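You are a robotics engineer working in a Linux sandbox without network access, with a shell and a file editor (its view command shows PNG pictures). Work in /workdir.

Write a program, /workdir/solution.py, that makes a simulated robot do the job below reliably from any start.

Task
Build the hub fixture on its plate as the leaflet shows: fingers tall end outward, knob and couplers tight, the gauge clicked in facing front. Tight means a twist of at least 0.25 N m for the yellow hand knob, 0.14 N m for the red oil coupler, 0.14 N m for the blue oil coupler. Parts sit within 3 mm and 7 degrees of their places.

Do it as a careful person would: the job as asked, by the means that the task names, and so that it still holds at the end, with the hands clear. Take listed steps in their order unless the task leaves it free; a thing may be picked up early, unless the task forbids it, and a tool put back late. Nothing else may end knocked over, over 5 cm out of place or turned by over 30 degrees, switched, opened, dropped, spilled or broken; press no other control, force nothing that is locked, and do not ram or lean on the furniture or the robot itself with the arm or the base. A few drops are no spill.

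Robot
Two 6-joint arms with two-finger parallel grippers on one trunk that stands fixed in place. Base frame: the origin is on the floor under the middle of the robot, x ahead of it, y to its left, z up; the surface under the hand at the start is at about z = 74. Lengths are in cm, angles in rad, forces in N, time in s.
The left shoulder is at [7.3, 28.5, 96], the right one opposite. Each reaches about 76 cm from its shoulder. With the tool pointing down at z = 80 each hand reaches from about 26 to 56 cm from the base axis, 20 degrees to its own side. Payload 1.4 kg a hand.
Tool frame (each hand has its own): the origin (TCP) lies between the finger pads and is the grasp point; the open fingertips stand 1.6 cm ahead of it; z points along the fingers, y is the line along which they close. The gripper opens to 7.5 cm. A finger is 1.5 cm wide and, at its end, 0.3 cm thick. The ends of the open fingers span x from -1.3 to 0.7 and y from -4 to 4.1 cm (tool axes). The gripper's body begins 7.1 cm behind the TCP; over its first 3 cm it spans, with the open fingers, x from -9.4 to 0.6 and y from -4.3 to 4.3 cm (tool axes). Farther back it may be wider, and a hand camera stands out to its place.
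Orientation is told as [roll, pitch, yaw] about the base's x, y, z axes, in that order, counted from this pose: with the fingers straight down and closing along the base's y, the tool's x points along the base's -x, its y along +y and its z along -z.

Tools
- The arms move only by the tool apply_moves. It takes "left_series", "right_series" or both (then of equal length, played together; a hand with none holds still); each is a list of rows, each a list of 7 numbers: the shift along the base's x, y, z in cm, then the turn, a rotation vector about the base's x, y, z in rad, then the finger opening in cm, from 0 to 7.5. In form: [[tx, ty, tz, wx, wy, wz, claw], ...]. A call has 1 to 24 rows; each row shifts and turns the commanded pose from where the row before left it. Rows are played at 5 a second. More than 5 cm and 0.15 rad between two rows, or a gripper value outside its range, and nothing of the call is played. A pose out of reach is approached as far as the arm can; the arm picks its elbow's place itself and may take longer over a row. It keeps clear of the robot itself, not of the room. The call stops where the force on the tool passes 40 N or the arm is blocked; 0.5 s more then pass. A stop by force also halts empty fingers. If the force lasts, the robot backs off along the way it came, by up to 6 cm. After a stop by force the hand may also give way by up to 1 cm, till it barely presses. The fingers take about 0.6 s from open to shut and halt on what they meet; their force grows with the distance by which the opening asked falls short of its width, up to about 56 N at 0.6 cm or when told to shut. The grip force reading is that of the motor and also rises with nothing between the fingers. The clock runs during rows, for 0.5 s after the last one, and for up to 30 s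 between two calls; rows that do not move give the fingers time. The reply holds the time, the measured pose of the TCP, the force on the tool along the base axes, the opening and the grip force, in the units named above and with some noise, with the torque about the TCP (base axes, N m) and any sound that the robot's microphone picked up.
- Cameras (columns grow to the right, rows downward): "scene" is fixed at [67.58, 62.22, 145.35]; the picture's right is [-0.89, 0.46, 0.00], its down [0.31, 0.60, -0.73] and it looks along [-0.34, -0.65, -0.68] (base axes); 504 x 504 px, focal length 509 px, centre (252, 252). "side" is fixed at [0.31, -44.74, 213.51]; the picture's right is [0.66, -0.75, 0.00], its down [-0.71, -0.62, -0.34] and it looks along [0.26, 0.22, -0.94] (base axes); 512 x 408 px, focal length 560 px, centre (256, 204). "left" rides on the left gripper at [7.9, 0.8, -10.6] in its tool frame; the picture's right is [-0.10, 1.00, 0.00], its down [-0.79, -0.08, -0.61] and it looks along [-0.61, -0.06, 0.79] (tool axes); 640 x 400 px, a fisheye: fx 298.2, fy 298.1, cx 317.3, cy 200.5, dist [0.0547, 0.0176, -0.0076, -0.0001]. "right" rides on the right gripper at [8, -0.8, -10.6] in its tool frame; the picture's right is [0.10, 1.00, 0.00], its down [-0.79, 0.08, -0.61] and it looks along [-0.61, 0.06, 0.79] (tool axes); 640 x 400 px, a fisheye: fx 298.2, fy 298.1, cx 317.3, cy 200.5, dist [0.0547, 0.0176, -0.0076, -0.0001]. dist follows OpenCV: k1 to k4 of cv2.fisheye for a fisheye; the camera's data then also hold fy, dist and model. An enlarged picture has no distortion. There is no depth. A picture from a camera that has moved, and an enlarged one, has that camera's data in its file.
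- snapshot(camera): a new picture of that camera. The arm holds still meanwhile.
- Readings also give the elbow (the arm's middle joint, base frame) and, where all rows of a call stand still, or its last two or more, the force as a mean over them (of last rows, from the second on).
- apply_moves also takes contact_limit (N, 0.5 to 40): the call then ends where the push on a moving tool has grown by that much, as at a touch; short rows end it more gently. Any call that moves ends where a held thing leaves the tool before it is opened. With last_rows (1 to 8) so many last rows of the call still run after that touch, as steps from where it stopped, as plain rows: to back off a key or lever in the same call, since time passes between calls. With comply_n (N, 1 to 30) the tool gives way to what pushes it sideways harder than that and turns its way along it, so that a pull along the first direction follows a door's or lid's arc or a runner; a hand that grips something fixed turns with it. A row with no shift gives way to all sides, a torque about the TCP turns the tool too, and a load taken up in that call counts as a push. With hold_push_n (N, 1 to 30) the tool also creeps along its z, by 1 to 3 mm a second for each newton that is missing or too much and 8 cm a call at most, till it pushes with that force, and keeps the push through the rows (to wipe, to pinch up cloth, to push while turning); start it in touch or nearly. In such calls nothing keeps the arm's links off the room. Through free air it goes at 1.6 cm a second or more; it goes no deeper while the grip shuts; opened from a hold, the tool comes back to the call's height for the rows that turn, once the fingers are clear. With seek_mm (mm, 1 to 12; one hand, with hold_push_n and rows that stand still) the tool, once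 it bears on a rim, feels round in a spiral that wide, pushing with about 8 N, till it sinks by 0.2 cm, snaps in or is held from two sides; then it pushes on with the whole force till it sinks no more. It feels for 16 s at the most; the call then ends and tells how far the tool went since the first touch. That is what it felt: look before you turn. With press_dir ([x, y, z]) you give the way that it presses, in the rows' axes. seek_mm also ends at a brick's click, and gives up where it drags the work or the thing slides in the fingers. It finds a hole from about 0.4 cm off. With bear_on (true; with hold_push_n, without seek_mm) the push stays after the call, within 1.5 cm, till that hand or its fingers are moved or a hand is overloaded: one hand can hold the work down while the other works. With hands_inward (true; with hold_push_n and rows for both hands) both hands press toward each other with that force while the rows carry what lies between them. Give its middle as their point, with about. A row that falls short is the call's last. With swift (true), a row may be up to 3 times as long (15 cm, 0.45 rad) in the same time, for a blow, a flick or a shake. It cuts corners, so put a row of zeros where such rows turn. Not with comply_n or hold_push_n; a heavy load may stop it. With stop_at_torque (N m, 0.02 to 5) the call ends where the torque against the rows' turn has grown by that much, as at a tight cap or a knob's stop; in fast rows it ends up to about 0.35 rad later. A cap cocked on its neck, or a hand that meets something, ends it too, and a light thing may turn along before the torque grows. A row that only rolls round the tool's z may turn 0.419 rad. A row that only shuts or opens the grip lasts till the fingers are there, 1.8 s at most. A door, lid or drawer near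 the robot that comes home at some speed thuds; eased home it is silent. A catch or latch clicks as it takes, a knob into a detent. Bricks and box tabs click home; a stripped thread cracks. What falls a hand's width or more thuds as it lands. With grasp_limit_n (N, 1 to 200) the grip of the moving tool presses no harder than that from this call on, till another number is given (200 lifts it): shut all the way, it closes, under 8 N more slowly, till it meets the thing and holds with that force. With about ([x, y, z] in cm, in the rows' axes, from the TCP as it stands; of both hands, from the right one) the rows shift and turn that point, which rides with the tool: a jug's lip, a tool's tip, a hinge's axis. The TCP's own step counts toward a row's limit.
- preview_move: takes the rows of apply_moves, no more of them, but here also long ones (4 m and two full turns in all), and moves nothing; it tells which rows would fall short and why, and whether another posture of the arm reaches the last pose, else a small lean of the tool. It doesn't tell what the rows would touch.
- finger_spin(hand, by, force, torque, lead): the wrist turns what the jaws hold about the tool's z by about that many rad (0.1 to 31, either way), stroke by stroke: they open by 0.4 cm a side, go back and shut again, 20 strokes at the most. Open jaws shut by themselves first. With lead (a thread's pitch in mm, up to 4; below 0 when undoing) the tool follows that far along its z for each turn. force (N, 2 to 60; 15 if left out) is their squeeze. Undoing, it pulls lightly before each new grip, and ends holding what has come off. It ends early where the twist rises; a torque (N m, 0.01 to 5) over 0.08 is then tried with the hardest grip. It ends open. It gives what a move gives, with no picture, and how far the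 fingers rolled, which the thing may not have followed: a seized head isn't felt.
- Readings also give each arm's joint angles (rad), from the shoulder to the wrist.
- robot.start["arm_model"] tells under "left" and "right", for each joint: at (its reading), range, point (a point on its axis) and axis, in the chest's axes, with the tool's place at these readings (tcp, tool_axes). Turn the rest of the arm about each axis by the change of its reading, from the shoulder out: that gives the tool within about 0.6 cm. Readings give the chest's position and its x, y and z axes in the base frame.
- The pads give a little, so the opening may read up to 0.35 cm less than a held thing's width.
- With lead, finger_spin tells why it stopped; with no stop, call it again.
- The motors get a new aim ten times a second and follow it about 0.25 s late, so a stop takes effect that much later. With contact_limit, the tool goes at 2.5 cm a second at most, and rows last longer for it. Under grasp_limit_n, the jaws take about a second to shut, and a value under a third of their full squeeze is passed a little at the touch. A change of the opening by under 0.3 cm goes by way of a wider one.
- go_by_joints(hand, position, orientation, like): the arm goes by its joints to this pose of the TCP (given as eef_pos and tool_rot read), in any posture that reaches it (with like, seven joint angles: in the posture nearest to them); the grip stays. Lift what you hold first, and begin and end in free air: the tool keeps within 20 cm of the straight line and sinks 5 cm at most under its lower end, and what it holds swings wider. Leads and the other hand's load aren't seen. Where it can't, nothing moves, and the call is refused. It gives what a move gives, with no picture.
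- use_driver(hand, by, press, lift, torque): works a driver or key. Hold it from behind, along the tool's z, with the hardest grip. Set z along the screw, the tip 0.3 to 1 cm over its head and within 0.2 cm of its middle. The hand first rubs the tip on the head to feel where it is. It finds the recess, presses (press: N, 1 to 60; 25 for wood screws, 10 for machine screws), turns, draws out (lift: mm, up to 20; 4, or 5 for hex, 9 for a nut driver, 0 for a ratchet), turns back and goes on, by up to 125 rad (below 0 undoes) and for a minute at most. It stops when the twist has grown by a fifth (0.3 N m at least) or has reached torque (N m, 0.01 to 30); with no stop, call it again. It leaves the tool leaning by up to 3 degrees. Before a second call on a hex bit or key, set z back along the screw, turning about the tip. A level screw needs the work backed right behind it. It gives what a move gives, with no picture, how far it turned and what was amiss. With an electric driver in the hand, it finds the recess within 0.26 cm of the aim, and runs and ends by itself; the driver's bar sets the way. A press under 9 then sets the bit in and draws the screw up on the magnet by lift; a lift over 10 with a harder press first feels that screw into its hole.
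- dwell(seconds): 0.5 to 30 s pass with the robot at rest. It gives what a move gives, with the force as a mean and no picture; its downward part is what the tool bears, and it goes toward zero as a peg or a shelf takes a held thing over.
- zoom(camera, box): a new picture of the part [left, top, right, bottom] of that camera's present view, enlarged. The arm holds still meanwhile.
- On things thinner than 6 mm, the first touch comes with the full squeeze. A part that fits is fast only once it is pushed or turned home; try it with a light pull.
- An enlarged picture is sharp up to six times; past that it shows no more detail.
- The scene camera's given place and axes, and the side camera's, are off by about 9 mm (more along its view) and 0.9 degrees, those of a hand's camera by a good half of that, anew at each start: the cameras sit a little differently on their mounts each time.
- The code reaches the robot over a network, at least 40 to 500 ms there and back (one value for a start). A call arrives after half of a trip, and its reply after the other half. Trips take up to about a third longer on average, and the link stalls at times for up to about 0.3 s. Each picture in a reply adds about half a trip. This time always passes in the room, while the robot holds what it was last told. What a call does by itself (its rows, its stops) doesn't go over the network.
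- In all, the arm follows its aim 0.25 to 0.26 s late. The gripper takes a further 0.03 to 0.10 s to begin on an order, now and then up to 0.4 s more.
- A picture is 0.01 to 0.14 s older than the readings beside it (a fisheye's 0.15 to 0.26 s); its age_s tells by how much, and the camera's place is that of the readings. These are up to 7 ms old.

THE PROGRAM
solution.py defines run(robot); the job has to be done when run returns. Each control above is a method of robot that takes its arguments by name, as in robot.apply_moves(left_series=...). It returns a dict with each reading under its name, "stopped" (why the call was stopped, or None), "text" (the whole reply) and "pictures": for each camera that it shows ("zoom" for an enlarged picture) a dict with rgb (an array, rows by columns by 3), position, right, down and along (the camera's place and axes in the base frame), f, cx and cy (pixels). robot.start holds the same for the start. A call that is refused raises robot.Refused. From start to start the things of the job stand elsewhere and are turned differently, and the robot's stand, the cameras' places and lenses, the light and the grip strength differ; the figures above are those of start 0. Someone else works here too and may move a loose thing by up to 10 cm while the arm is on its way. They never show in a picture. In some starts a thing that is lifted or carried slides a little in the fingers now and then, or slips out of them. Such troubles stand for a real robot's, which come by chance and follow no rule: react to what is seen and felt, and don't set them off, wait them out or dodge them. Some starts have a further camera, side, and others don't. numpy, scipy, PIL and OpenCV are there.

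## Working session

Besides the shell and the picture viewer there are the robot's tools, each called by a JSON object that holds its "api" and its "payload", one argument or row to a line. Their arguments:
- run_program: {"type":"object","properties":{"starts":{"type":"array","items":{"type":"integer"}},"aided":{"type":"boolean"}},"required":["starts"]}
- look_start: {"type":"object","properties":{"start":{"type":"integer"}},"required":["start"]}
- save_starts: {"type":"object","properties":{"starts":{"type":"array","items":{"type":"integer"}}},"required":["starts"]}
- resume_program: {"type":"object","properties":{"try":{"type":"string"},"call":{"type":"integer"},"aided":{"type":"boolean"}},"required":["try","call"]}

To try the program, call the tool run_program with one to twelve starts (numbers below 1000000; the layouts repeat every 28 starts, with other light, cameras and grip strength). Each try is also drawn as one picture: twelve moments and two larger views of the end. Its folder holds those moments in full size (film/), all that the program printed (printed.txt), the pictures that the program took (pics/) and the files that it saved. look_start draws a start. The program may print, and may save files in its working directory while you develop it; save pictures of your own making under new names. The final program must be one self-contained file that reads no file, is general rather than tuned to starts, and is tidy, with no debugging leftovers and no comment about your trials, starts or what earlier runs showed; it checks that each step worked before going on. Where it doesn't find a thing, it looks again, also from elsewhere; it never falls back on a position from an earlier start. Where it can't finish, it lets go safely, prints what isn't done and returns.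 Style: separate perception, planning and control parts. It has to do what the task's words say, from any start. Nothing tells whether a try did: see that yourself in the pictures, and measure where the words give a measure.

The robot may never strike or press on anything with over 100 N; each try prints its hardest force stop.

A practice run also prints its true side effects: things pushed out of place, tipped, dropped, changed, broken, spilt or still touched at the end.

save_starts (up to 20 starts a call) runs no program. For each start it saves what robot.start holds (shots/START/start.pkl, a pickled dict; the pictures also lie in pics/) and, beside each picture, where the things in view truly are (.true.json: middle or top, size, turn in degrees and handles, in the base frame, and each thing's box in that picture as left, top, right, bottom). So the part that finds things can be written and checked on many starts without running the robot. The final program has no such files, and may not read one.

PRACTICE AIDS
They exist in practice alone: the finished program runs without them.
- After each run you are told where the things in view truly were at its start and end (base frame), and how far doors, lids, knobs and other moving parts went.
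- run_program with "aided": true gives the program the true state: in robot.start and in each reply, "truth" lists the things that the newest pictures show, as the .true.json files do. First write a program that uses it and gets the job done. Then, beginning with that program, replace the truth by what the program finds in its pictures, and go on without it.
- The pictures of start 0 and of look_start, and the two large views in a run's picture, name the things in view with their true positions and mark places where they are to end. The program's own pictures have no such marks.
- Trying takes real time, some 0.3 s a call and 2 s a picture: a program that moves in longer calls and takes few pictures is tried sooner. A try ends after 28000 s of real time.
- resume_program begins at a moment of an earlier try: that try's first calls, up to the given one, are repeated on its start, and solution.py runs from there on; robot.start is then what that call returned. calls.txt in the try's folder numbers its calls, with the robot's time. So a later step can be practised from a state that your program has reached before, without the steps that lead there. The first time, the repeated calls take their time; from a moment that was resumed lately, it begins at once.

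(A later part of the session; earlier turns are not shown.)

```bash
cd /workdir; cat src/h_grasps.py src/i_arm.py
```

```text
# =============================================================================
# Planning: how to hold a part on its way
# =============================================================================

PAD = np.array([(0.5, 0, 1.8), (0.1, 0, 1.8), (-1.3, 0, 0.84), (-3.05, 0, -1.13), (0.55, 0, -1.13)])
TILTS = np.array([-38, -34, -28, -20, -10, 0, 8, 16, 24, 29, 32, 35, 38, 42, 46, 50, 55, 61]) * DEG
HOVER = 5.5
SHORT_END = (0, 0.72, 2.5)
EARLY = 0.4

Grip = collections.namedtuple("Grip", "tool across cost")
Hold = collections.namedtuple("Hold", "arm grip site frame opening cost")
Move = collections.namedtuple("Move", "cost take leave")
NO_MOVE = Move(np.inf, None, None)


def by_cost(entry):
    return entry.cost


def pad_on(point, yaw, tilt):
    """The tool pose at which the lower end of the pads has the height of the point and lies around it."""
    frame = tool_pose((0, 0, 0), 0, tilt)
    x, _, z = carry(frame, PAD).T
    level = z.min() + 0.6
    crossings = [x[a] + (x[b] - x[a]) * (level - z[a]) / (z[b] - z[a])
                 for a, b in zip(range(5), (1, 2, 3, 4, 0)) if (z[a] < level) != (z[b] < level)]
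    return upright(*point, yaw) @ shifted(frame, (-np.mean(crossings), 0, -z.min()))


def stands(frame):
    return frame[2, 2] > 0.9


def standing_grips(kind):
    """The ways to take a part that stands, as tool poses in the part's own frame."""
    step = {ROUND: FULL, FULL: 90 * DEG, math.pi: 15 * DEG}.get(kind.period, kind.period)
    for index, yaw in enumerate(np.arange(0, kind.period or 1, step)):
        across = index % 2 if kind.period == FULL else 0
        for (x, z, cost), tilt in itertools.product([SHORT_END] if kind is FINGER and across else kind.purchases, TILTS):
            yield Grip(pad_on((x, 0, z), yaw, tilt), across, cost)


def fallen_grips(kind, frame):
    """The ways to take a part that lies or leans in this pose, each judged by how much of its sides the pads cover."""
    ground = carry(frame, kind.shape.corners)[:, 2].min()
    for across, sign in itertools.product((0, 1) if kind.period == FULL else (0,), (1, -1)):
        way, face = sign * frame[:3, :3] @ CLOSINGS[across], carry(frame, kind.face(across))
        yaw, middle = math.atan2(-way[0], way[1]), face.mean(axis=0)
        depth = max(-1.0, ground + 0.17 - middle[2])
        for shift, tilt in itertools.product(np.arange(-5, 6) * 0.35, TILTS) if abs(way[2]) < 0.75 else ():
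            tool = upright(*middle, yaw) @ pose(rotation=about_x(math.asin(way[2]))) @ pad_on((shift, 0, depth), 0, tilt)
            spots = carry(inverse(tool), face)
            inside = (np.cross(np.roll(PAD, 1, axis=0) - PAD, spots[:, None] - PAD)[..., 1] > 0).all(axis=1)
            covered = min(1.0, inside.sum() / min(len(face), 140))
            if covered > 0.33:
                yield Grip(inverse(frame) @ tool, across, 1.5 * (1 - covered))


def grips(kind, frame):
    return standing_grips(kind) if stands(frame) else fallen_grips(kind, frame)


def posture_cost(linkage, tool, least=0.04):
    """How ill a pose suits the arm; infinite if a joint comes nearer to its end than the least margin."""
    joints = linkage.joints(tool)
    margin = joint_margin(joints)
    if margin < least:
        return np.inf
    return 4 * max(0, 0.25 - margin) + 3 * max(0, 1.0 - joints[2]) + 0.15 * abs(joints[5]) + 0.3 * abs(joints[4] - 1.57)


class Site:
    """A place where a part is taken or left, with the poses that will do there and what each costs.

    A finger may be taken a little askew. Light parts may be let go early, to slide the last bit into their seats.
    With leeway, the hand may seem to touch its neighbours by that much.
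    """

    def __init__(self, scene, kind, frame, part=None, seat=False, leeway=0.03):
        self.scene, self.kind, self.frame, self.part, self.leeway = scene, kind, frame, part, leeway
        self.rise, self.care = (max(4, RIMS[kind][0] + 2.5), 1.0) if seat else (max(HOVER, scene.spitted(frame)), 0.3)
        self.away = np.array([np.clip(BEAM_EDGE + kind.radius + 3.5 - frame[0, 3], 0, 6), 0, self.rise])
        self.skip = [part] + [other for other in scene.loose(kind)
                              if not part and np.linalg.norm((other.frame - frame)[:3, 3]) < 2]
        self.screwed = seat and kind in TIGHT
        spins = np.arange(0, FULL, 15 * DEG if self.screwed else kind.period or 15 * DEG) if abs(frame[2, 2]) > 0.9 else [0]
        self.variants = [(frame @ upright(0, 0, 0, spin), 0.0) for spin in spins]
        if kind.flips and not stands(frame):
            self.variants.append((frame @ pose(2 * kind.middle, about_y(math.pi)), 0.0))
        if seat and not self.screwed and kind not in (BODY, GAUGE):
            self.variants += [(shifted(variant, EARLY * UP), 0.7) for variant, _ in self.variants]
        if kind is FINGER and seat:
            self.variants += [(frame @ pose(max(EARLY, 0.045 * abs(roll)) * UP, about_x(roll * DEG)), 0.6 + 0.25 * abs(roll))
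                              for roll in (-3, 3, -6, 6, -9, 9, -12, 12, -15, 15)]
        elif kind is FINGER and part and stands(frame):
            self.variants = [(frame @ pose(0.01 * abs(roll) * UP, about_z(yaw * DEG) @ about_x(roll * DEG)),
                              0.07 * abs(yaw) + 0.2 * abs(roll))
                             for yaw, roll in itertools.product((0, -10, 10, -20, 20), (0, -6, 6))]

    def hold(self, arm, grip, limit=np.inf):
        """The best way for this arm to stand here with this grip, if there is one that costs less than the limit."""
        ranked, best, width = [], None, self.kind.widths[grip.across]
        points, wanted = hand_skin(round(width + 0.5))
        for frame, cost in self.variants:
            tool = frame @ grip.tool
            tilt = math.acos(min(1.0, -tool[2, 2]))
            cost += grip.cost + self.care * (0.8 * tilt + 3 * max(0, tilt - 0.6))
            cost += self.part.distrust(grip, tool) if self.part and cost < limit else 0
            if (tilt < (0.8 if self.screwed else 1.16) and cost < limit
                    and (points @ tool[2, :3] - wanted).min() + tool[2, 3] > TABLE_Z - 0.1):
                ranked.append((cost + posture_cost(arm.linkage, tool), frame, tool))
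        for cost, frame, tool in sorted(ranked, key=lambda entry: entry[0]):
            if cost >= limit:
                break
            cost += 0.3 * posture_cost(arm.linkage, shifted(tool, self.away), 0.0)
            cost += self.turning_cost(arm.linkage, tool, width) if self.screwed else 0
            for spare in (1.8, 1.1, 0.6) if self.part else (0.7,):
                opening = min(OPEN, width + spare)
                room = self.room(arm.linkage, tool, opening) if cost < limit else -1
                if room > -self.leeway and not self.part:
                    room = posture_room(self.scene, arm.linkage, arm.linkage.joints(tool), width, skip=self.skip,
                                        enough=room)
                total = cost + 4 * (0.25 - room) + bool(self.part) * 0.7 * (1.8 - spare)
                if room > -self.leeway and total < limit:
                    best, limit = Hold(arm, grip, self, frame, opening, total), total
                if room >= 0.25:
                    break
        return best

    def turning_cost(self, linkage, tool, width):
        """How ill it suits the arm to swing to and fro about the part's axis."""
        cost = 0
        for angle in (-30 * DEG, 30 * DEG):
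            swung = turned(tool, about_z(angle), self.frame[:3, 3])
            cost += 0.4 * posture_cost(linkage, swung)
            if cost < np.inf and posture_room(self.scene, linkage, linkage.joints(swung), width + 1.7,
                                              skip=self.skip, enough=0.1) < 0:
                return np.inf
        return cost

    def holds(self, arms):
        """The good holds here, the best first."""
        holds, limit = [], np.inf
        for grip, arm in itertools.product(sorted(grips(self.kind, self.frame), key=by_cost), arms):
            hold = self.hold(arm, grip, limit)
            if hold:
                holds.append(hold)
                limit = min(limit, hold.cost + (3.5 if stands(self.frame) else 6))
        return sorted(holds, key=by_cost)

    def room(self, linkage, tool, opening):
        """The room that the hand has on its way down to this pose."""
        room = 0.25
        for height in (0, 1.2, 2.5, 4, 5.5, 8, 10, 12):
            if height <= self.rise and room > -self.leeway:
                offset = height * UP if height < 2 else height / self.rise * self.away
                room = posture_room(self.scene, linkage, linkage.joints(shifted(tool, offset)), opening,
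                                    skip=self.skip, enough=room)
        return room


def best_pair(holds, site, limit=np.inf):
    """The cheapest move that joins one of the holds with the same grip at another site."""
    best = NO_MOVE
    for hold in holds:
        other = site.hold(hold.arm, hold.grip, limit - hold.cost)
        if other:
            limit = hold.cost + other.cost
            best = Move(limit, hold, other) if hold.site.part else Move(limit, other, hold)
    return best


def free_spots(scene, part):
    """Places on the table, well away from everything, where the part could stand for a while."""
    grid = np.stack(np.meshgrid(np.arange(-20, 12, 2.0), np.arange(-56, 46, 2.0)), axis=-1).reshape(-1, 2)
    spots = carry(scene.plate, np.c_[grid, np.full(len(grid), -PLATE_THICKNESS)])
    room = np.full(len(spots), 9.0)
    for thing in scene.things([part]):
        room = np.minimum(room, np.linalg.norm(np.maximum(0, np.maximum(thing.low - spots, spots - thing.high))[:, :2],
                                               axis=1))
    room -= part.kind.radius
    usable = (room > 1.3) & scene.on_table(spots, part.kind.radius + 2.5)
    return spots[usable], room[usable]


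def handy_spots(scene, part, arms, near, count):
    """A few free spots, apart from each other, that suit these arms and are not far from a point."""
    spots, room = free_spots(scene, part)
    unease = 0.6 * np.maximum(0, 4.5 - room) + 0.02 * np.linalg.norm(spots - near, axis=1)
    for arm in arms:
        unease += 0.1 * np.abs(np.linalg.norm((spots - arm.linkage.shoulder)[:, :2], axis=1) - 40)
    for _ in range(min(count, len(spots))):
        spot = spots[unease.argmin()]
        unease[np.linalg.norm(spots - spot, axis=1) < 5] += 2
        yield spot


def plan_relay(takes, leaves, limit):
    """A move to a spot on the table from which a standing part can go on well; its cost is that of both moves."""
    best, part = NO_MOVE, takes[0].site.part
    scene, kind = takes[0].site.scene, part.kind
    for first, second in itertools.product(*({hold.arm.side: hold.arm for hold in holds}.values()
                                             for holds in (takes, leaves))):
        fetch, bring = ([hold for hold in holds if hold.arm is arm][:5]
                        for holds, arm in ((takes, first), (leaves, second)))
        for spot in handy_spots(scene, part, (first, second), leaves[0].frame[:3, 3], 3):
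            for yaw in np.arange(0, kind.period if kind.period > 1 else 0.1, 30 * DEG):
                frame = upright(*spot, yaw) @ kind.tipped(0, 0)
                down, up = (Site(scene, kind, frame, part=taken) for taken in (None, part))
                down.variants, up.variants = [[entry for entry in down.variants if not entry[1]]] * 2
                move = best_pair(fetch, down, limit - bring[0].cost)
                cost = move.cost + best_pair(bring, up, limit - move.cost).cost if move.take else np.inf
                if cost < limit:
                    best, limit = move._replace(cost=cost), cost
    return best


def landings(scene, part, arm, across):
    """Sites on the table where a part, tipped about the pads' line, may be let go to settle, the most upright first.

    One that is to lie is turned so that the arm can tip it far the next time.
    """
    kind, sites = part.kind, []
    for spot in handy_spots(scene, part, [arm], part.middle, 2):
        heading = math.atan2(*(spot - arm.linkage.shoulder)[1::-1])
        for _, degrees, back, forth in (basin for basin in kind.basins if basin[0] == across):
            yaws = heading + (np.array([90, 270]) - 90 * across if degrees else np.arange(0, 360, 30)) * DEG
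            for share in (0, -0.3, 0.3, -0.6, 0.6):
                off = share * (forth if share > 0 else -back)
                if back + 3 <= off <= forth - 3:
                    tipped = kind.tipped(across, degrees + off)
                    site = Site(scene, kind, pose(spot) @ tipped)
                    site.variants = [(upright(*spot, yaw) @ tipped, 2 * abs(share) + abs(degrees) / 20) for yaw in yaws]
                    site.skip.append(part)
                    sites.append(site)
    return sorted(sites, key=lambda site: site.variants[0][1])


def plan_righting(takes, limit):
    """A move that leaves a fallen part on the table upright, or else handier than it is."""
    best, source = NO_MOVE, takes[0].site
    for (_, across), arm in {(hold.arm.side, hold.grip.across): hold.arm for hold in takes}.items():
        holds = [hold for hold in takes if hold.arm is arm and hold.grip.across == across]
        for site in landings(source.scene, source.part, arm, across):
            move = best_pair(holds, site, limit)
            best, limit = (move, move.cost) if move.take else (best, limit)
    return best


def plan_move(arms, parts, target, leeway):
    """The best move of one of the parts to the target, or to the table first if that serves better."""
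    sources = [Site(target.scene, part.kind, part.frame, part=part, leeway=leeway) for part in parts]
    leaves, best = target.holds(arms), NO_MOVE
    for source in sources:
        best = min(best, best_pair(leaves, source, best.cost) if stands(source.frame) else NO_MOVE, key=by_cost)
    for source in sorted(sources, key=lambda source: not stands(source.frame)) if leaves else ():
        if best.cost < leaves[0].cost + (1.5 if best.take and best.leave.site is target else 2.5):
            break
        takes = source.holds(arms)
        if takes and stands(source.frame):
            best = min(best, plan_relay(takes, leaves, best.cost - 0.8), key=by_cost)
        elif takes and not best.take:
            best = plan_righting(takes, np.inf)
            best = min(best, best_pair(takes, target, best.cost + leaves[0].cost - 1), key=by_cost)
    return best


# =============================================================================
# Control: one arm with its gripper and camera
# =============================================================================

RUN_UP = np.array([0.012, 0, 0, 0, 0.012, 0.012])
TIP = np.array([0.0, 0.0, 1.2])
DETAIL = 38.0
FRICTION_LAG = np.array([0.005, 0.013, 0.007, 0.006, 0.006, 0.005])


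class Trouble(Exception):
    """A step that cannot be done as planned."""


class Stopped(Trouble):
    """The robot has cut a call short."""


class Hopeless(Trouble):
    """A step for which no way is known at all."""


def told_tool(reply, side):
    rotation = Rotation.from_euler("xyz", reply[side + "_tool_rot"]).as_matrix() @ TOOL_DOWN
    return pose(reply[side + "_eef_pos"], rotation)


class Arm:
    """Moves an arm along joint paths, leading each joint by the lag that its friction causes."""

    def __init__(self, robot, side):
        self.robot, self.side = robot, side
        self.lens = View(robot.start["pictures"][side])
        self.linkage = Linkage(side, inverse(told_tool(robot.start, side)) @ self.lens.given)
        self._read(robot.start)
        self.opening, self.table_hues = OPEN, table_hues(self.lens, np.float32((0.42, 0.04, 4.9)))
        self.point, self.lift, self.sag, self.sounds = TIP, 0.0, np.zeros(6), 0
        self.resume()

    def _read(self, reply):
        self.reply = reply
        self.joints = self.linkage.told_joints(told_tool(reply, self.side))
        self.gap = reply[self.side + "_finger_gap"]

    @property
    def tool(self):
        return self.linkage.tool(self.joints)

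    @property
    def torque(self):
        """The torque on the tool about the upright, in N m."""
        return self.reply[self.side + "_wrist_torque"][2]

    def resume(self):
        """Go on from where the arm stands, as the robot does after it has cut a call short."""
        self.command, self.heading = self.joints.copy(), np.zeros(6)

    def _rows(self, start, end):
        """The fewest even steps between two joint commands that rows can take."""
        for count in itertools.count(1):
            aims = np.linspace(start, end, count + 1)
            tools = [self.linkage.told_pose(aim) for aim in aims]
            steps = np.array([np.r_[(after - before)[:3, 3], turn_vector(after[:3, :3] @ before[:3, :3].T)]
                              for before, after in zip(tools, tools[1:])])
            if (np.linalg.norm(steps.reshape(-1, 2, 3), axis=2) < (4.9, 0.148)).all():
                return [step + [float(self.opening)] for step in steps.tolist()], list(aims[1:])

    def play(self, commands, **options):
        """Send joint commands as rows."""
        pieces = [self._rows(start, end) for start, end in zip([self.command] + list(commands), commands)]
        rows, aims = (sum(lists, []) for lists in zip(*pieces))
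        for first in range(0, len(rows), 24):
            self._read(self.robot.apply_moves(**{self.side + "_series": rows[first:first + 24]}, **options))
            self.command = aims[min(first + 24, len(rows)) - 1]
            self.sounds += bool(self.reply.get("heard"))
            if self.reply["stopped"]:
                self.resume()
                raise Stopped(self.reply["stopped"])

    def follow(self, path, free=True, **options):
        """Go through the joint readings of the path; in free air the sag is learnt on the way."""
        if min(map(joint_margin, path)) < min(-0.03, joint_margin(self.joints) - 0.03):
            raise Trouble(f"a pose is out of the {self.side} arm's reach")
        commands, last = [], self.joints
        for joints in path:
            self.heading = np.where(np.abs(joints - last) > 0.001, np.sign(joints - last), self.heading)
            lead = self.linkage.give(joints, self.point, self.lift * UP) if self.lift else 0
            commands.append(np.clip(joints + self.sag + lead + FRICTION_LAG * self.heading,
                                    JOINT_LOW - (0, 0, 0.1, 0, 0, 0), JOINT_HIGH))
            last = joints
        self.play(commands + commands[-1:], **options)
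        if free and np.abs(last - self.joints).max() > 0.06:
            log("  resume", last - self.joints)  #D
            self.command, self.heading = self.joints + self.sag, np.zeros(6)
        elif free:
            sag = self.sag + 0.6 * (last - self.joints)
            self.sag = np.clip(sag, -0.04, 0.04)
            self.command = self.command + self.sag - sag

    def glide(self, *tools, step=2.0, **options):
        """Go through poses of the tool in straight lines."""
        path = []
        for start, end in zip((self.tool, *tools), tools):
            shift, swing = np.linalg.norm(twist_of(inverse(start) @ end).reshape(2, 3), axis=1)
            count = max(1, math.ceil(max(shift / step, swing / 0.1)))
            path += [self.linkage.joints(blend(start, end, (index + 1) / count)) for index in range(count)]
        self.follow(path, **options)

    def descend(self, tool, high, low=0.0, step=0.45, free=True):
        """Come straight down from high above a pose to low above it.

        The joints that stand still on the way down are first run up to their places from one side.
        """
        def above(height):
            return self.linkage.joints(shifted(tool, height * UP))

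        lift = max(0.0, min(0.7, tool[2, 3] + high - self.tool[2, 3]))
        path = [self.linkage.joints(shifted(self.tool, lift * UP))]
        path += [above(high) - share * RUN_UP for share in (1, 0.5, 0)]
        path += [above(height) for height in np.linspace(high, low, 1 + math.ceil((high - low) / step))[1:]]
        self.follow(path, free=free)

    def rise(self, height):
        """Go straight up, as far as the arm's reach lets it."""
        path = [self.linkage.joints(shifted(self.tool, up * UP)) for up in np.linspace(0, height, 1 + math.ceil(height))[1:]]
        least = min(0.0, joint_margin(self.joints) - 0.02)
        path = list(itertools.takewhile(lambda joints: joint_margin(joints) > least, path))
        if path:
            self.follow(path)

    def grip(self, opening, force=200):
        self.opening = float(np.clip(opening, 0, OPEN))
        self.play([self.command] * 3, grasp_limit_n=force)

    def look(self, point=None, width=10.0):
        """A picture of the hand's camera, enlarged to about this width around the point if one is given."""
        if point is None:
            picture = self.robot.snapshot(camera=self.side)["pictures"][self.side]
        else:
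            whole = self.lens
            whole.frame = self.linkage.camera(self.joints)
            size = np.array([whole.width, whole.height])
            half = 0.5 * width * whole.focal[0] / np.linalg.norm(point - whole.frame[:3, 3])
            half = int(np.clip(half, 40, size.min() / 2))
            centre = np.clip(whole.project(point), half, size - half).astype(int)
            box = [*(centre - half).tolist(), *(centre + half).tolist()]
            picture = self.robot.zoom(camera=self.side, box=box)["pictures"]["zoom"]
        view = View(picture)
        self.table_hues = table_hues(view, self.table_hues)
        view.linkage, view.gap, view.table_hues = self.linkage, self.gap, self.table_hues
        view.joints = self.linkage.told_joints(view.given @ inverse(self.linkage.told_mount))
        view.locate()
        if point is not None and view.scale_at(point) > DETAIL:
            view.shrink(DETAIL / view.scale_at(point))
        return view
```

```bash
cd /workdir; cat src/k_job.py src/l_handling.py
```

```text
# =============================================================================
# The job
# =============================================================================

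SURE = 0.56
BENCH_SPOTS = [(-2, 20), (12, 8), (10, 33), (-4, 40), (-18, 30), (-16, 8),
               (-16, -14), (-3, -25), (12, -17), (12, -38), (-3, -44), (-18, -38)]


class Workshop:
    """Both arms and the scene: moving about, looking and calibrating."""

    def __init__(self, robot):
        self.arms = [Arm(robot, "right"), Arm(robot, "left")]
        self.scene, self.sightings, self.views, self.busy = Scene(), [], [], None

    def travel(self, arm, goal, load=None, skip=()):
        """Take an arm through free air, with the other one out of the way."""
        if self.busy not in (None, arm):
            self.park(self.busy)
        self.busy = arm
        for _ in range(3):
            gap = max(arm.gap, arm.opening)
            arm.follow(plan_route(self.scene, arm.linkage, arm.joints, goal, gap, load, skip))
            if np.abs(arm.joints - goal).max() < 0.06:
                return
        raise Trouble(f"the {arm.side} arm does not get where it should")

    def park(self, arm):
        self.busy = None
        self.travel(arm, PARKED)
        self.busy = None

    def note_plate(self, view, fit):
        if fit.support > 0.55 and fit.count > 200:
            self.sightings.append(Sighting(view.linkage, view.joints, inverse(view.frame) @ fit.frame, fit.information))
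            plate = self.scene.plate if "plate" in self.scene.fixed else upright(
                *fit.frame[:2, 3], TABLE_Z + PLATE_THICKNESS, yaw_of(fit.frame))
            self.scene.set_plate(calibrate([arm.linkage for arm in self.arms], self.sightings, plate, 2))
            return True
        return False

    def sight_plate(self, arm):
        view = arm.look()
        self.views.append(view)
        fit = Fit(None)
        if "plate" in self.scene.fixed:
            fit = fit_shape(view, PLATE, self.scene.plate, [1] * 3 + [0.03] * 3, (16, 8, 4, 3))
        if fit.support < 0.7:
            fit = max(fit, find_plate(view), key=lambda fit: fit.support * fit.count)
        view.forget()
        note(view, "plate", [(PLATE, fit.frame)], fit.support, fit.count)  #D
        return self.note_plate(view, fit)

    def first_sight(self, arm):
        """Look round from high above the table until the plate shows, and measure the camera's mount."""
        linkage, seen = arm.linkage, False
        for attempt, (y, x) in enumerate(itertools.product((-8, -22, 8), (40, 33, 47))):
            if "plate" in self.scene.fixed:
                joints = plan_view(self.scene, linkage, carry(self.scene.plate, (0, -4, 0.5)), 36, 60 * DEG,
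                                   0.2 * attempt * (-1) ** attempt)
            else:
                joints = linkage.joints(tool_pose((x, y, 99), 0.3 * linkage.mirror, 0.25))
            if joints is not None and joint_margin(joints) > 0:
                self.travel(arm, joints)
                if not linkage.mount_information.any():
                    measure_mount(arm.look(carry(arm.tool, (0, 0, -0.5)), 14), arm.tool)
                seen = self.sight_plate(arm) or seen
                if seen and linkage.mount_information.any():
                    return
        raise Trouble(f"the {arm.side} camera does not find the plate")

    def set_up(self, arm):
        """Calibrate an arm by views of the plate from all round."""
        self.first_sight(arm)
        for distance, elevation, swing in ((32, 65, 0), (27, 75, 50), (30, 80, 105), (26, 50, 30), (25, 80, 0),
                                           (26, 50, -30), (27, 75, -50), (30, 80, -105)):
            joints = plan_view(self.scene, arm.linkage, carry(self.scene.plate, (0, -4, 0.5)),
                               distance, elevation * DEG, swing * DEG)
            if joints is not None:
                self.travel(arm, joints)
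                self.sight_plate(arm)

    def missing(self):
        return [kind for kind, count in COUNTS.items() if sum(part.kind is kind for part in self.scene.parts) < count]

    def scan(self, arm, reach=40):
        """Zoom in on whatever this camera shows that is not known yet, and take in the parts among it."""
        scene, view, fallen = self.scene, arm.look(), []
        for pixel, kinds in strange_patches(view, scene, self.missing(), reach):
            kinds = [kind for kind in kinds if kind in self.missing()]
            point = view.on_level(pixel, scene.level_at(view, pixel) + 1.5)
            if not kinds:
                continue
            close = arm.look(point, max(9, 3.6 * max(kind.radius for kind in kinds)))
            match = identify(close, scene, close.project(point), kinds)
            note(close, "scan", [(match.kind.shape, match.frame)] if match.kind else [], match.kind and match.kind.name, match.score)  #D
            if match.score > SURE and stands(match.frame):
                scene.admit(Thing(match.kind.shape, match.frame, match.kind))
            elif match.score > SURE - 0.06:
                fallen.append(match)
        for match in sorted(fallen, key=by_score, reverse=True):
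            if match.kind in self.missing() and scene.has_place_for(match.kind, match.frame):
                self.inspect(arm, match)

    def inspect(self, arm, match):
        """Take in what seems to be a fallen part if a look from close above bears it out."""
        scene, kind = self.scene, match.kind
        point = carry(match.frame, kind.middle)
        joints = plan_view(scene, arm.linkage, point, 22, 75 * DEG, 0.0, skip=[scene.fixed["plate"]])
        if joints is not None:
            self.travel(arm, joints)
            view = arm.look(point, max(12, 3.6 * kind.radius))
            match = identify(view, scene, view.project(point), [kind])
            note(view, "inspect", [(kind.shape, match.frame)], kind.name, match.score, match.support)  #D
        if match.score > SURE:
            scene.admit(Thing(kind.shape, match.frame, kind))

    def sweep(self, spots, swing=0.0, elevation=85 * DEG):
        """Look down at spots of the bench, given in the plate's axes, while parts are missing."""
        for x, y in spots:
            target = carry(self.scene.plate, (x, y, 0.5))
            for arm in sorted(self.arms, key=lambda arm: np.linalg.norm(target - arm.linkage.shoulder)
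                              - 8 * (arm is self.busy)) if self.missing() else ():
                heading = math.atan2(*(target - arm.linkage.shoulder)[1::-1])
                joints = plan_view(self.scene, arm.linkage, target, 30, elevation, swing - heading,
                                   skip=self.scene.things([self.scene.fixed["beam"]]))
                if joints is not None:
                    self.travel(arm, joints)
                    self.scan(arm)
                    break

    def survey(self):
        right, left = self.arms
        scene = self.scene
        self.park(left)
        self.set_up(right)
        self.set_up(left)
        for view in self.views:
            view.locate()
        leaflet = find_leaflet(self.views, scene)
        if leaflet is not None:
            scene.fixed["leaflet"] = Thing(LEAFLET, leaflet)
        self.views = []
        for kind in (RED_COUPLER, BLUE_COUPLER, GAUGE):
            scene.parts.append(Thing(kind.shape, scene.rack_seat(kind.name), kind))
        self.search()

    def search(self, near=None):
        """Look for the parts that are missing: first round a point, then all over the bench, from side after side."""
        if near is not None:
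            x, y = carry(inverse(self.scene.plate), near)[:2]
            self.sweep([(x, y), (x - 7, y + 9), (x + 7, y + 9), (x + 7, y - 9), (x - 7, y - 9)])
        for swing, elevation in ((0, 85), (50, 70), (-50, 70)):
            self.sweep(BENCH_SPOTS, swing * DEG, elevation * DEG)
        log("missing", [kind.name for kind in self.missing()])  #D


class Load:
    """A part in a hand: its pose in the tool frame as last seen, and as it was taken."""

    def __init__(self, part, hold, held):
        self.part, self.kind, self.arm, self.planned = part, part.kind, hold.arm, hold.grip
        self.width, self.held, self.taken = part.kind.widths[hold.grip.across], held, held
        self.bias = np.zeros(3)

    @property
    def grip(self):
        return self.planned._replace(tool=inverse(self.held))

    @property
    def frame(self):
        return self.arm.tool @ self.held

    def tool_for(self, frame, height=0.0):
        return shifted(frame, height * UP) @ inverse(self.held)

    def height_over(self, frame):
        return self.frame[2, 3] - frame[2, 3]

    @property
    def gripped(self):
        return -0.45 < self.arm.gap - self.width < 0.2


class Handler(Workshop):
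    """Taking parts up and putting them down."""

    def __init__(self, robot):
        super().__init__(robot)
        self.load, self.last_seen = None, None

    def forget(self, part):
        self.last_seen = part.middle
        self.scene.parts.remove(part)

    def refind(self, arm, part):
        """Look closely at a loose part and take over where it and its neighbours are now; one that is gone is forgotten."""
        scene, kind = self.scene, part.kind
        view = arm.look(part.middle, max(13, 2.8 * kind.radius))
        match = rematch(view, scene, part)
        if match.score < 0.78:
            other = identify(view, scene, view.project(part.middle), [kind], [part])
            log("  other", match.score, other.score, lean_of(other.frame) / DEG if other.kind else 0)  #D
            alike = other.kind and other.frame[2, :3] @ part.frame[2, :3] > 0.95
            match = other if other.score > match.score + (0.02 if alike else 0.08) else match
        note(view, "refind", [(kind.shape, match.frame)], match.score, match.support)  #D
        if match.score < SURE - 0.06 and match.support < 0.6:
            self.forget(part)
            raise Trouble(f"the {kind.name} is not where it was")
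        log("refind", kind.name, match.score, twist_of(inverse(part.frame) @ match.frame))  #D
        part.move(match.frame)
        for other in scene.parts:
            if (other is not part and not other.fitted and view.inside(view.project(other.middle), 20)
                    and np.linalg.norm(other.middle - part.middle) < 4 + kind.radius):
                match = rematch(view, scene, other)
                log("  neighbour", other.kind.name, match.score, match.kind and (match.frame - other.frame)[:3, 3])  #D
                other.move(match.frame if match.score > SURE + 0.1 else other.frame)

    def take(self, hold):
        """Pick a part up. Gives False, with the hand still empty, if the part's place calls for a new plan."""
        arm, site = hold.arm, hold.site
        part, kind, squared = site.part, site.kind, inverse(site.frame) @ hold.frame
        arm.opening = hold.opening
        self.travel(arm, arm.linkage.joints(shifted(hold.frame @ hold.grip.tool, site.away)))
        self.refind(arm, part)
        tool = part.frame @ squared @ hold.grip.tool
        shift, swing = np.linalg.norm(twist_of(inverse(site.frame) @ part.frame).reshape(2, 3), axis=1)
        if (shift > 1.0 or swing > 0.15 or joint_margin(arm.linkage.joints(tool)) < 0.02
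                or site.room(arm.linkage, tool, hold.opening) < -site.leeway - 0.05):
            return False
        self.reach_round(arm, part, tool)
        arm.grip(0, kind.force)
        log("gripped", kind.name, arm.gap, arm.reply[arm.side + "_finger_force"])  #D
        held = inverse(arm.tool) @ part.frame @ squared
        held[1, 3] = inverse(hold.grip.tool)[1, 3]
        load = Load(part, hold, held)
        if not load.gripped:
            arm.grip(hold.opening, kind.force)
            part.blocked.append(tool)
            raise Trouble(f"the {kind.name} is not between the pads")
        self.load, arm.point, arm.lift = load, carry(held, kind.middle), kind.weight
        arm.glide(shifted(arm.tool, 1.5 * UP), shifted(arm.tool, site.away), step=1.5)
        self.sight_load()
        return True

    @staticmethod
    def reach_round(arm, part, tool):
        """Lower the open fingers round a part."""
        clear = max(1.0, part.high[2] + 0.5 - carry(tool, PAD)[:, 2].min())
        arm.glide(shifted(tool, clear * UP))
        for high in (clear, 1.0, 1.0):
            arm.descend(tool, high, step=0.6)
            miss = np.abs(carry(inverse(tool), carry(arm.tool, TIP)) - TIP).max()
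            log("  at grasp", carry(inverse(tool), carry(arm.tool, TIP)) - TIP, turn_vector(arm.tool[:3, :3] @ tool[:3, :3].T) / DEG)  #D
            if miss > 0.6 or miss < 0.2:
                break
        if miss > 0.35:
            part.blocked.append(tool)
            raise Trouble(f"the fingers do not get round the {part.kind.name}")

    def sight_load(self, view=None):
        """See how the load sits in the hand."""
        load = self.load
        view = view or load.arm.look(carry(load.frame, load.kind.middle), max(8, 2.8 * load.kind.radius))
        tool = view.linkage.tool(view.joints)
        fit = fit_held(view, load.kind, load.taken, self.scene.screens(view, carry(tool, TIP), [load.part]))
        note(view, "held", [(load.kind.shape, fit.frame)], fit.support, fit.count)  #D
        log("held", fit.support, fit.count, (fit.frame - tool @ load.taken)[:3, 3], turn_vector((inverse(tool) @ fit.frame)[:3, :3] @ load.taken[:3, :3].T) / DEG, load.arm.gap)  #D
        in_sight = fit.count >= 25
        if in_sight and fit.support > 0.45:
            load.held = inverse(tool) @ fit.frame
            if np.linalg.norm((load.held - load.taken)[:3, 3]) > 0.15:
                load.taken = load.held
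        load.part.move(tool @ load.held)
        if not load.gripped or in_sight and fit.support < 0.3:
            raise Trouble(f"the {load.kind.name} is not in the hand as it should be")

    def bring(self, frame, height):
        """Carry the load to this height above a pose."""
        load, linkage = self.load, self.load.arm.linkage
        if (min(joint_margin(linkage.joints(load.tool_for(frame, rise))) for rise in (0, height)) < 0
                or posture_room(self.scene, linkage, linkage.joints(load.tool_for(frame)), load.width,
                                skip=[load.part], enough=0) < -0.3):
            raise Trouble(f"the {load.kind.name} cannot be put there as it is held")
        self.travel(load.arm, linkage.joints(load.tool_for(frame, height + 1.2)),
                    carry(load.held, load.kind.skin), [load.part])
        load.arm.descend(load.tool_for(frame, height), 1.2)
        load.part.move(load.frame)

    def release(self, opening, rise):
        """Stop pushing, let go and rise clear."""
        load, arm = self.load, self.load.arm
        arm.lift = 0.0
        arm.follow([arm.joints], free=False)
        load.part.move(load.frame)
        arm.grip(opening, load.kind.force)
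        self.load = None
        arm.rise(rise)

    def set_down(self, hold):
        """Let the load settle on the table from this pose."""
        load, frame = self.load, hold.frame
        self.bring(frame, 1.5)
        self.sight_load()
        load.arm.descend(load.tool_for(frame), 1.5, -0.5, free=False)
        log("set down", (load.frame - frame)[:3, 3], load.arm.reply[load.arm.side + "_ft_force"])  #D
        self.release(hold.opening, HOVER)
        load.part.move(load.kind.settled(load.part.frame, TABLE_Z))

    def put_aside(self):
        """Put the load on a free spot of the table, as upright as can be."""
        load, best = self.load, None
        for site in landings(self.scene, load.part, load.arm, load.grip.across):
            best = site.hold(load.arm, load.grip, best.cost if best else np.inf) or best
        if not best:
            raise Trouble(f"there is no place to put the {load.kind.name} down")
        self.set_down(best)

    def abandon(self):
        """Give up a load that is gone or hangs in an unknown way: let go of what is left low over the table."""
        load, arm = self.load, self.load.arm
        self.load, arm.lift = None, 0.0
        load.part.move(load.frame)
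        self.forget(load.part)
        if arm.gap > 0.4:
            for spot in handy_spots(self.scene, load.part, [arm], arm.tool[:3, 3], 1):
                heading = math.atan2(*(spot - arm.linkage.shoulder)[1::-1])
                low = pad_on(spot + 0.6 * load.kind.height * UP, heading, 15 * DEG)
                self.last_seen = spot
                self.travel(arm, arm.linkage.joints(shifted(low, HOVER * UP)))
                arm.glide(low, step=1.0, free=False)
        arm.grip(min(OPEN, load.width + 1.0))

    def recover(self):
        """After trouble: get the hand clear, put down what it still holds, and look for what has gone astray."""
        load = self.load
        if load:
            try:
                load.arm.lift = load.kind.weight
                load.arm.grip(0, load.kind.force)
                if load.gripped:
                    load.arm.rise(self.clearance(load))
                    self.sight_load()
                    self.put_aside()
            except Trouble as trouble:
                log("!! while putting aside:", trouble)  #D
            if self.load:
                self.abandon()
        if self.busy:
            self.busy.rise(max(2.0, TABLE_Z + 14 - self.busy.tool[2, 3]))
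        near, self.last_seen = self.last_seen, None
        if near is not None:
            self.search(near)

    def clearance(self, load):
        """How far the load must rise to come free of the fixture."""
        return max(2.5, self.scene.spitted(load.frame))
```

```bash
cd /workdir; cat src/m_screwing.py src/n_run.py; cat dev/hooks.py; cat dev/mk.sh
```

```text
class Wrench:
    """Turns a part in the hand about its upright axis, stroke by stroke."""

    STEP = 7.5 * DEG

    def __init__(self, scene, load, seat):
        self.load, self.arm, self.seat, self.tool = load, load.arm, seat, load.tool_for(seat)
        self.opening, self.needed = min(OPEN, load.width + 1.7), TIGHT[load.kind]
        self.height, self.angle, self.idle = load.height_over(seat), 0.0, [0.06]
        back, forth = (self._reach(scene, sign) for sign in (1, -1))
        steps = min(20, back + forth)
        steps -= steps % 6 if load.kind.period and steps >= 6 else 0
        self.last = -self.STEP * round(steps * forth / max(1, back + forth))
        self.first = self.last + self.STEP * steps
        log("span", self.first / DEG, self.last / DEG)  #D

    def _joints(self, angle, height):
        return self.arm.linkage.joints(shifted(turned(self.tool, about_z(angle), self.seat[:3, 3]), height * UP))

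    def _reach(self, scene, sign):
        """For how many steps the open hand can swing this way."""
        for steps, height in itertools.product(range(1, 21), (self.height, -0.2)):
            joints = self._joints(sign * steps * self.STEP, height)
            if joint_margin(joints) < 0.06 or posture_room(scene, self.arm.linkage, joints, self.opening,
                                                           skip=[self.load.part], enough=0.1) < 0:
                return steps - 1
        return 20

    def swing(self, angle, push=0.0, free=False, **options):
        angles = np.linspace(self.angle, angle, 1 + max(1, round(abs(angle - self.angle) / self.STEP)))[1:]
        try:
            self.arm.follow([self._joints(each, self.height - push) for each in angles], free=free, **options)
        finally:
            self.angle = yaw_of(self.arm.tool @ inverse(self.tool))

    def catch(self):
        """Start the thread and try it with a light pull; gives whether it holds."""
        self.swing(min(self.first, self.last + 75 * DEG), 0.6)
        self.swing(self.last, 0.7)
        self.height = min(self.height, self.load.height_over(self.seat))
        self.swing(self.last, -1.4)
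        risen = self.load.height_over(self.seat) - self.height
        log("catch", self.height, risen, self.arm.reply[self.arm.side + "_ft_force"])  #D
        self.swing(self.last if risen < 0.65 else 0.0, 0 if risen < 0.65 else -1.4)
        return risen < 0.65

    def regrip(self):
        self.arm.lift = 0.0
        self.arm.grip(self.opening)
        self.swing(self.first, free=True)
        self.arm.grip(0)
        if not self.load.gripped:
            raise Trouble(f"the pads do not find the {self.load.kind.name}")

    @property
    def twist(self):
        """The torque that the part bears, less what the joints' friction adds to the reading."""
        return self.arm.torque - np.median(self.idle)

    def stroke(self):
        """Turn as far as the hand can; gives whether the part has begun to resist."""
        start, resists = self.angle, False
        try:
            self.swing(self.last, 0.3, stop_at_torque=self.needed + 0.1)
            resists = self.twist > self.needed
            self.idle += [] if resists else [self.arm.torque]
        except Stopped:
            resists = True
        self.height = max(0.0, self.height - PITCH * (start - self.angle) / FULL)
        log("stroke", self.angle / DEG, self.height, (self.load.frame - self.seat)[:3, 3], self.arm.torque, self.arm.gap)  #D
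        return resists

    def tighten(self):
        """Go on in small steps until the twist is well over what is needed or the pads slip; gives the twist."""
        twists = []
        if self.angle < self.last + 20 * DEG:
            self.regrip()
        for aim in np.arange(self.angle - 4 * DEG, self.last, -4 * DEG)[:10]:
            self.swing(aim)
            twists.append(self.twist)
            if len(twists) > 1 and min(twists[-2:]) > 1.4 * self.needed + 0.08:
                break
            if len(twists) > 3 and max(twists[-2:]) < 0.6 * self.needed:
                break
        log("tighten", np.array(twists), np.median(self.idle))  #D
        return max(map(min, twists, twists[1:]), default=0.0)

    def run_home(self):
        """Screw the part down and tighten it; gives the twist that it has borne."""
        for _ in range(math.ceil(FULL * (self.height / PITCH + 4) / max(self.first - self.last, self.STEP))):
            self.regrip()
            twist = self.tighten() if self.stroke() else 0.0
            if twist > 1.25 * self.needed + 0.04:
                return twist
        raise Trouble(f"the {self.load.kind.name} does not come tight")


class Fitter(Handler):
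    """Putting parts into their seats and seeing that they sit."""

    def sight_fixture(self, view, point):
        """The small motion that takes the fixture, near a point, to where this picture shows it."""
        frame = pose(point)
        shape, others = self.scene.assembly(frame)
        fit = fit_shape(view, shape, frame, [0.2, 0.2, 0.15, 0.004, 0.004, 0.005], reaches_for(view, point, 0.6), others)
        note(view, "base", [(shape, fit.frame)], fit.support, fit.count, others=others)  #D
        log("base", fit.support, fit.count, twist_of(inverse(frame) @ fit.frame))  #D
        return fit.frame @ inverse(frame) if fit.support > 0.4 else np.eye(4)

    def line_up(self, hold):
        """Bring the load over its seat; gives the seat as the camera sees it from there."""
        load, rim = self.load, RIMS[self.load.kind][0]
        load.bias = np.zeros(3)
        self.bring(hold.frame, rim + 1.3)
        view = load.arm.look(carry(hold.frame, (0, 0, rim + 1.0)), max(13, 3.5 * load.kind.radius))
        self.sight_load(view)
        seat = pose(hold.site.frame[:3, 3], hold.frame[:3, :3])
        return self.sight_fixture(view, carry(seat, (0, 0, rim))) @ seat

    def stir(self, seat, height, radius, spin):
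        """Rub the load round on what it rests on, aiming at this height above the seat."""
        load, shares = self.load, np.linspace(0, 1, 17)[1:]
        frames = [seat @ upright(size * radius * math.cos(angle), size * radius * math.sin(angle), 0,
                                 size * spin * math.sin(1.5 * angle))
                  for size, angle in zip(np.minimum(1, 1.3 * np.sin(math.pi * shares)), 2 * FULL * shares)]
        load.arm.follow([load.arm.linkage.joints(load.tool_for(frame, height)) for frame in frames], free=False)

    def enter(self, seat, rim, attempts, depth=0.42):
        """Come down on a rim this high above the seat, farther out with each attempt; gives whether the load passes."""
        load, arm = self.load, self.load.arm
        if load.height_over(seat) > rim + 2:
            arm.glide(load.tool_for(seat, rim + 0.7), step=0.8, free=False)
        for attempt in attempts:
            angle, radius = 2.4 * attempt, 0.07 * math.sqrt(max(0, attempt - 1))
            aim = np.array([radius * math.cos(angle), radius * math.sin(angle), 0])
            arm.descend(load.tool_for(shifted(seat, aim + load.bias)), rim + 0.7, rim - 0.8, free=False)
            miss = (load.frame - seat)[:3, 3]
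            log("  dab", rim, aim[:2], miss - rim * UP, twist_of(inverse(seat) @ load.frame)[3:] / DEG, arm.reply[arm.side + "_ft_force"])  #D
            if miss[2] > rim + 0.6:
                return False
            if miss[2] > rim - depth:
                load.bias -= 0.6 * (miss - aim) * (1, 1, 0)
                self.stir(shifted(seat, aim + load.bias), rim - 0.8, 0.25, 2.5 * DEG * (load.kind.period > 1))
                log("  stir", rim, aim[:2], (load.frame - seat)[:3, 3] - rim * UP, twist_of(inverse(seat) @ load.frame)[3:] / DEG, arm.reply[arm.side + "_ft_force"])  #D
            if load.height_over(seat) < rim - depth:
                return True
        return False

    def bottom_out(self, seat):
        """Push the load down lightly, wiggling it if it sticks; gives whether it has reached the seat."""
        load = self.load
        load.arm.glide(load.tool_for(seat, -0.7), step=0.4, free=False)
        for depth in (1.0, 1.6):
            if load.height_over(seat) > 0.3:
                self.stir(seat, -depth, 0.2, 1.5 * DEG)
        log("after", twist_of(inverse(seat) @ load.frame), load.arm.reply[load.arm.side + "_ft_force"])  #D
        return load.height_over(seat) < 0.45

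    def click_in(self, seat):
        """Press the load home until it is heard to latch, and try it with a light pull."""
        load, arm = self.load, self.load.arm
        for push in (7, 14, 22):
            arm.lift = -push
            arm.glide(load.tool_for(seat), free=False)
            if arm.sounds:
                break
        home = load.height_over(seat)
        for arm.lift in (0.0, load.kind.weight + 4):
            arm.glide(load.tool_for(seat), free=False)
        log("click", push, arm.sounds, home, load.height_over(seat), arm.reply[arm.side + "_ft_force"])  #D
        arm.lift = load.kind.weight
        return load.height_over(seat) < home + 0.03 * push + 0.5

    def insert(self, hold):
        """Lower the load into its seat and let go of it."""
        load = self.load
        for round_ in range(3):
            seat, load.arm.sounds = self.line_up(hold), 0
            if (all(self.enter(seat, rim, range(4 * round_, 4 * round_ + 4)) for rim in RIMS[load.kind])
                    and self.bottom_out(seat) and (load.kind is not GAUGE or self.click_in(seat))):
                return self.release(hold.opening, hold.site.rise)
            load.arm.rise(self.clearance(load))
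        raise Trouble(f"the {load.kind.name} does not go in")

    def screw_in(self, hold):
        """Start the load on its thread, screw it down and tighten it."""
        load, arm = self.load, self.load.arm
        for round_ in range(4):
            seat = self.line_up(hold)
            for attempt in range(3 * round_, 3 * round_ + 3):
                self.enter(seat, RIMS[load.kind][0], [attempt], 0.26)
                arm.glide(load.tool_for(seat), step=0.4, free=False)
                wrench = Wrench(self.scene, load, seat)
                if wrench.catch():
                    self.load = None
                    load.part.move(hold.site.frame)
                    print(f"{load.kind.name} tightened to {wrench.run_home():.2f} N m")
                    arm.grip(wrench.opening)
                    return arm.rise(hold.site.rise)
            arm.rise(self.clearance(load))
        raise Trouble(f"the thread of the {load.kind.name} does not catch")

    def seen_at(self, arm, part):
        """How a part that should be in its seat appears from where the arm stands: its support and its offset."""
        kind, others = part.kind, self.scene.outlines([part, self.scene.fixed["beam"]])
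        view = arm.look(part.middle, max(12, 3 * kind.radius))
        seat = self.sight_fixture(view, part.middle) @ part.frame
        spin = 0.3 if kind is KNOB else 0.02
        fit = fit_shape(view, kind.shape, seat, level_stiffness(seat, 0.04, 0.3, 0.02, spin),
                        reaches_for(view, part.middle, 0.6), others)
        note(view, "seated", [(kind.shape, fit.frame)], fit.support, fit.count, others=others)  #D
        log("seated", kind.name, fit.support, fit.count, twist_of(inverse(seat) @ fit.frame))  #D
        return fit.support * (fit.count > 20), inverse(seat) @ fit.frame

    def check(self, arm, part):
        """Make sure that a part sits in its seat, from other sides too if in doubt; else it is loose or lost again."""
        scene, kind, best = self.scene, part.kind, (0.0, None)
        fast = kind in TIGHT or kind is GAUGE
        for swing in (None, 0, 60 * DEG, -60 * DEG):
            if swing is not None:
                joints = plan_view(scene, arm.linkage, carry(part.frame, (0, 0, kind.height)), 20, 55 * DEG, swing,
                                   skip=[part, scene.fixed["plate"]])
                if joints is None:
                    continue
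                self.travel(arm, joints)
            support, offset = self.seen_at(arm, part)
            if support > 0.5 and np.linalg.norm(offset[:3, 3]) < 0.28 + 0.1 * fast and lean_of(offset) < 4 * DEG:
                part.fitted = True
                return
            best = max(best, (support, offset), key=lambda entry: entry[0])
        if fast:
            part.fitted = True
            return print(f"the {kind.name} holds, but the pictures do not show it fully home")
        if best[0] > 0.55:
            part.move(part.frame @ best[1])
        else:
            self.forget(part)
        raise Trouble(f"the {kind.name} does not sit in its place")


class Builder(Fitter):
    """Goes through the leaflet's steps in their order."""

    def plan(self, kind):
        """The next move for a part of this kind, and the seat that it is meant for."""
        for leeway, seat in itertools.product((0.03, 0.3), self.scene.open_seats(kind)):
            target = Site(self.scene, kind, seat, seat=True, leeway=min(leeway, 0.15))
            move = plan_move(self.arms, self.scene.loose(kind), target, leeway)
            if move.take:
                return move, target
        for part in self.scene.loose(kind):
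            self.forget(part)
        raise Hopeless(f"no way is found to bring a {kind.name} to its place")

    def advance(self, kind):
        """Bring one part of this kind to its seat, or to a spot from where that can be done."""
        if not self.scene.loose(kind):
            self.search()
            if not self.scene.loose(kind):
                raise Hopeless(f"no {kind.name} is to be found")
        move, target = self.plan(kind)
        arm, part = move.take.arm, move.take.site.part
        log("== plan", kind.name, move.cost, arm.side, move.take.opening, "tilt", math.acos(min(1, -(move.leave.frame @ move.leave.grip.tool)[2, 2])) / DEG, move.take.grip.cost, "up", (move.leave.frame - move.leave.site.frame)[2, 3], "roll", lean_of(move.leave.frame) / DEG, "direct" if move.leave.site is target else "relay", part.frame[:3, 3], lean_of(part.frame) / DEG)  #D
        try:
            if not self.take(move.take):
                return
            leave = move.leave
            if np.linalg.norm((self.load.grip.tool - leave.grip.tool)[:3], axis=0).max() > 0.3:
                leave.site.skip.append(part)
                leave = leave.site.hold(arm, self.load.grip) or leave
                log("  new leave", leave.cost, leave is move.leave)  #D
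            if leave.site is not target:
                return self.set_down(leave)
            (self.screw_in if kind in TIGHT else self.insert)(leave)
            part.move(target.frame)
            self.check(arm, part)
        except Trouble:
            part.failed.append(move.take.grip.tool)
            raise

    def step(self, kind):
        """Fit all parts of a kind, getting over troubles as long as there is hope."""
        troubled, hope = False, 3
        for _ in range(14 + 4 * COUNTS[kind]):
            try:
                if troubled:
                    self.recover()
                troubled = False
                if not self.scene.open_seats(kind) or not hope:
                    break
                checkpoint(self)  #D
                self.advance(kind)
            except Trouble as trouble:
                print(f"{kind.name}: {trouble}")
                log("!!", trouble)  #D
                troubled, hope = True, hope - isinstance(trouble, Hopeless)
        if self.scene.open_seats(kind):
            raise Trouble(f"giving up on the {kind.name}")

    def build(self):
        self.survey()
        for kind in SEATS:
            self.step(kind)

    def withdraw(self):
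        """Leave nothing in the hands and take both arms away from the work."""
        if self.load:
            self.last_seen = None
            self.recover()
        for arm in sorted(self.arms, key=lambda arm: arm is not self.busy):
            self.park(arm)

    def undone(self):
        if "plate" not in self.scene.fixed:
            return [kind.name for kind in SEATS]
        return [f"{len(self.scene.open_seats(kind))} x {kind.name}" for kind in SEATS if self.scene.open_seats(kind)]


def run(robot):
    Spy.robot, robot = robot, Spy()  #D
    builder = Builder(robot)
    for stage in (builder.build, builder.withdraw):
        try:
            stage()
        except (Trouble, robot.Refused) as trouble:
            print(trouble)
    undone = builder.undone()
    print("not done: " + ", ".join(undone) if undone else "the fixture is built")
import pickle,time,os
np.set_printoptions(precision=3,suppress=True,linewidth=200)
_notes=[0]
def note(view,tag,items,*info,others=()):
    im=cv2.resize(view.rgb[...,::-1],None,fx=1,fy=1);im=cv2.LUT(im,(255*(np.arange(256)/255)**0.8).astype(np.uint8))
    for k,(shape,frame) in enumerate(items):
        if frame is None: continue
        _,px,_,_=seen_edges(view,shape,inverse(view.frame)@frame,others)
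        for p in px: cv2.circle(im,(int(round(p[0]*16)),int(round(p[1]*16))),13,[(0,255,0),(0,0,255),(255,0,255),(0,255,255)][k%4],-1,cv2.LINE_AA,4)
    cv2.putText(im,f'{_notes[0]} c{Spy.calls} {tag} '+' '.join(f'{x:.2f}' if isinstance(x,float) else str(x) for x in info),(4,18),0,0.6,(0,255,255),2)
    os.makedirs('n',exist_ok=True);cv2.imwrite(f'n/{_notes[0]:03d}_{tag.replace(" ","_")}.jpg',im);raw=dict(jpg=cv2.imencode('.jpg',view.rgb,[cv2.IMWRITE_JPEG_QUALITY,96,cv2.IMWRITE_JPEG_SAMPLING_FACTOR,cv2.IMWRITE_JPEG_SAMPLING_FACTOR_444])[1],call=Spy.calls,frames=[f for _,f in items],side=view.linkage and view.linkage.mirror,errors=view.linkage and view.linkage.errors,**{k:getattr(view,k) for k in 'height width focal centre distortion given frame joints gap table_hues'.split()});pickle.dump(raw,open(f'n/{_notes[0]:03d}.pkl','wb'));_notes[0]+=1
def log(*a):
    with open('log.txt','a') as f: print(f'[{Spy.calls}]',*[f'{x:.2f}' if isinstance(x,float) else x for x in a],file=f)
class Spy:
    calls=0;robot=None
    def __getattr__(self,name):
        if name.startswith('__'): raise AttributeError(name)
        f=getattr(Spy.robot,name)
        if not callable(f) or name=='Refused': return f
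        def call(**k):
            r=f(**k);Spy.calls+=1
            if r.get('stopped'): log('  stopped:',name,r['stopped'])
            if r.get('heard'): log('  heard:',r['heard'])
            return r
        return call
_named={k:v for k,v in globals().items() if isinstance(v,(Shape,Kind))}
_named.update({k+'.shape':v.shape for k,v in list(_named.items()) if isinstance(v,Kind)})
_ids={id(v):k for k,v in _named.items()}
class _P(pickle.Pickler):
    def persistent_id(self,o):
        if isinstance(o,View): o.forget()
        if isinstance(o,Spy): return 'spy'
        if isinstance(o,type) and o.__name__ in globals() and globals()[o.__name__] is o: return 'class:'+o.__name__
        return _ids.get(id(o))
class _U(pickle.Unpickler):
    def persistent_load(self,k): return Spy() if k=='spy' else globals()[k[6:]] if k.startswith('class:') else _named[k]
def checkpoint(state,tag=''):
    with open(f'state_{Spy.calls}.pkl','wb') as f: _P(f).dump((Spy.calls,state))
    log('checkpoint',tag,'cpu',time.process_time(),'MB',__import__('resource').getrusage(0).ru_maxrss//1024,time.strftime('%H:%M:%S'))
def restore(path):
    Spy.calls,state=_U(open(path,'rb')).load();return state
#!/bin/bash
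cd /workdir; cat src/*.py "$@" > solution.py; python -m py_compile solution.py && wc -l solution.py
```

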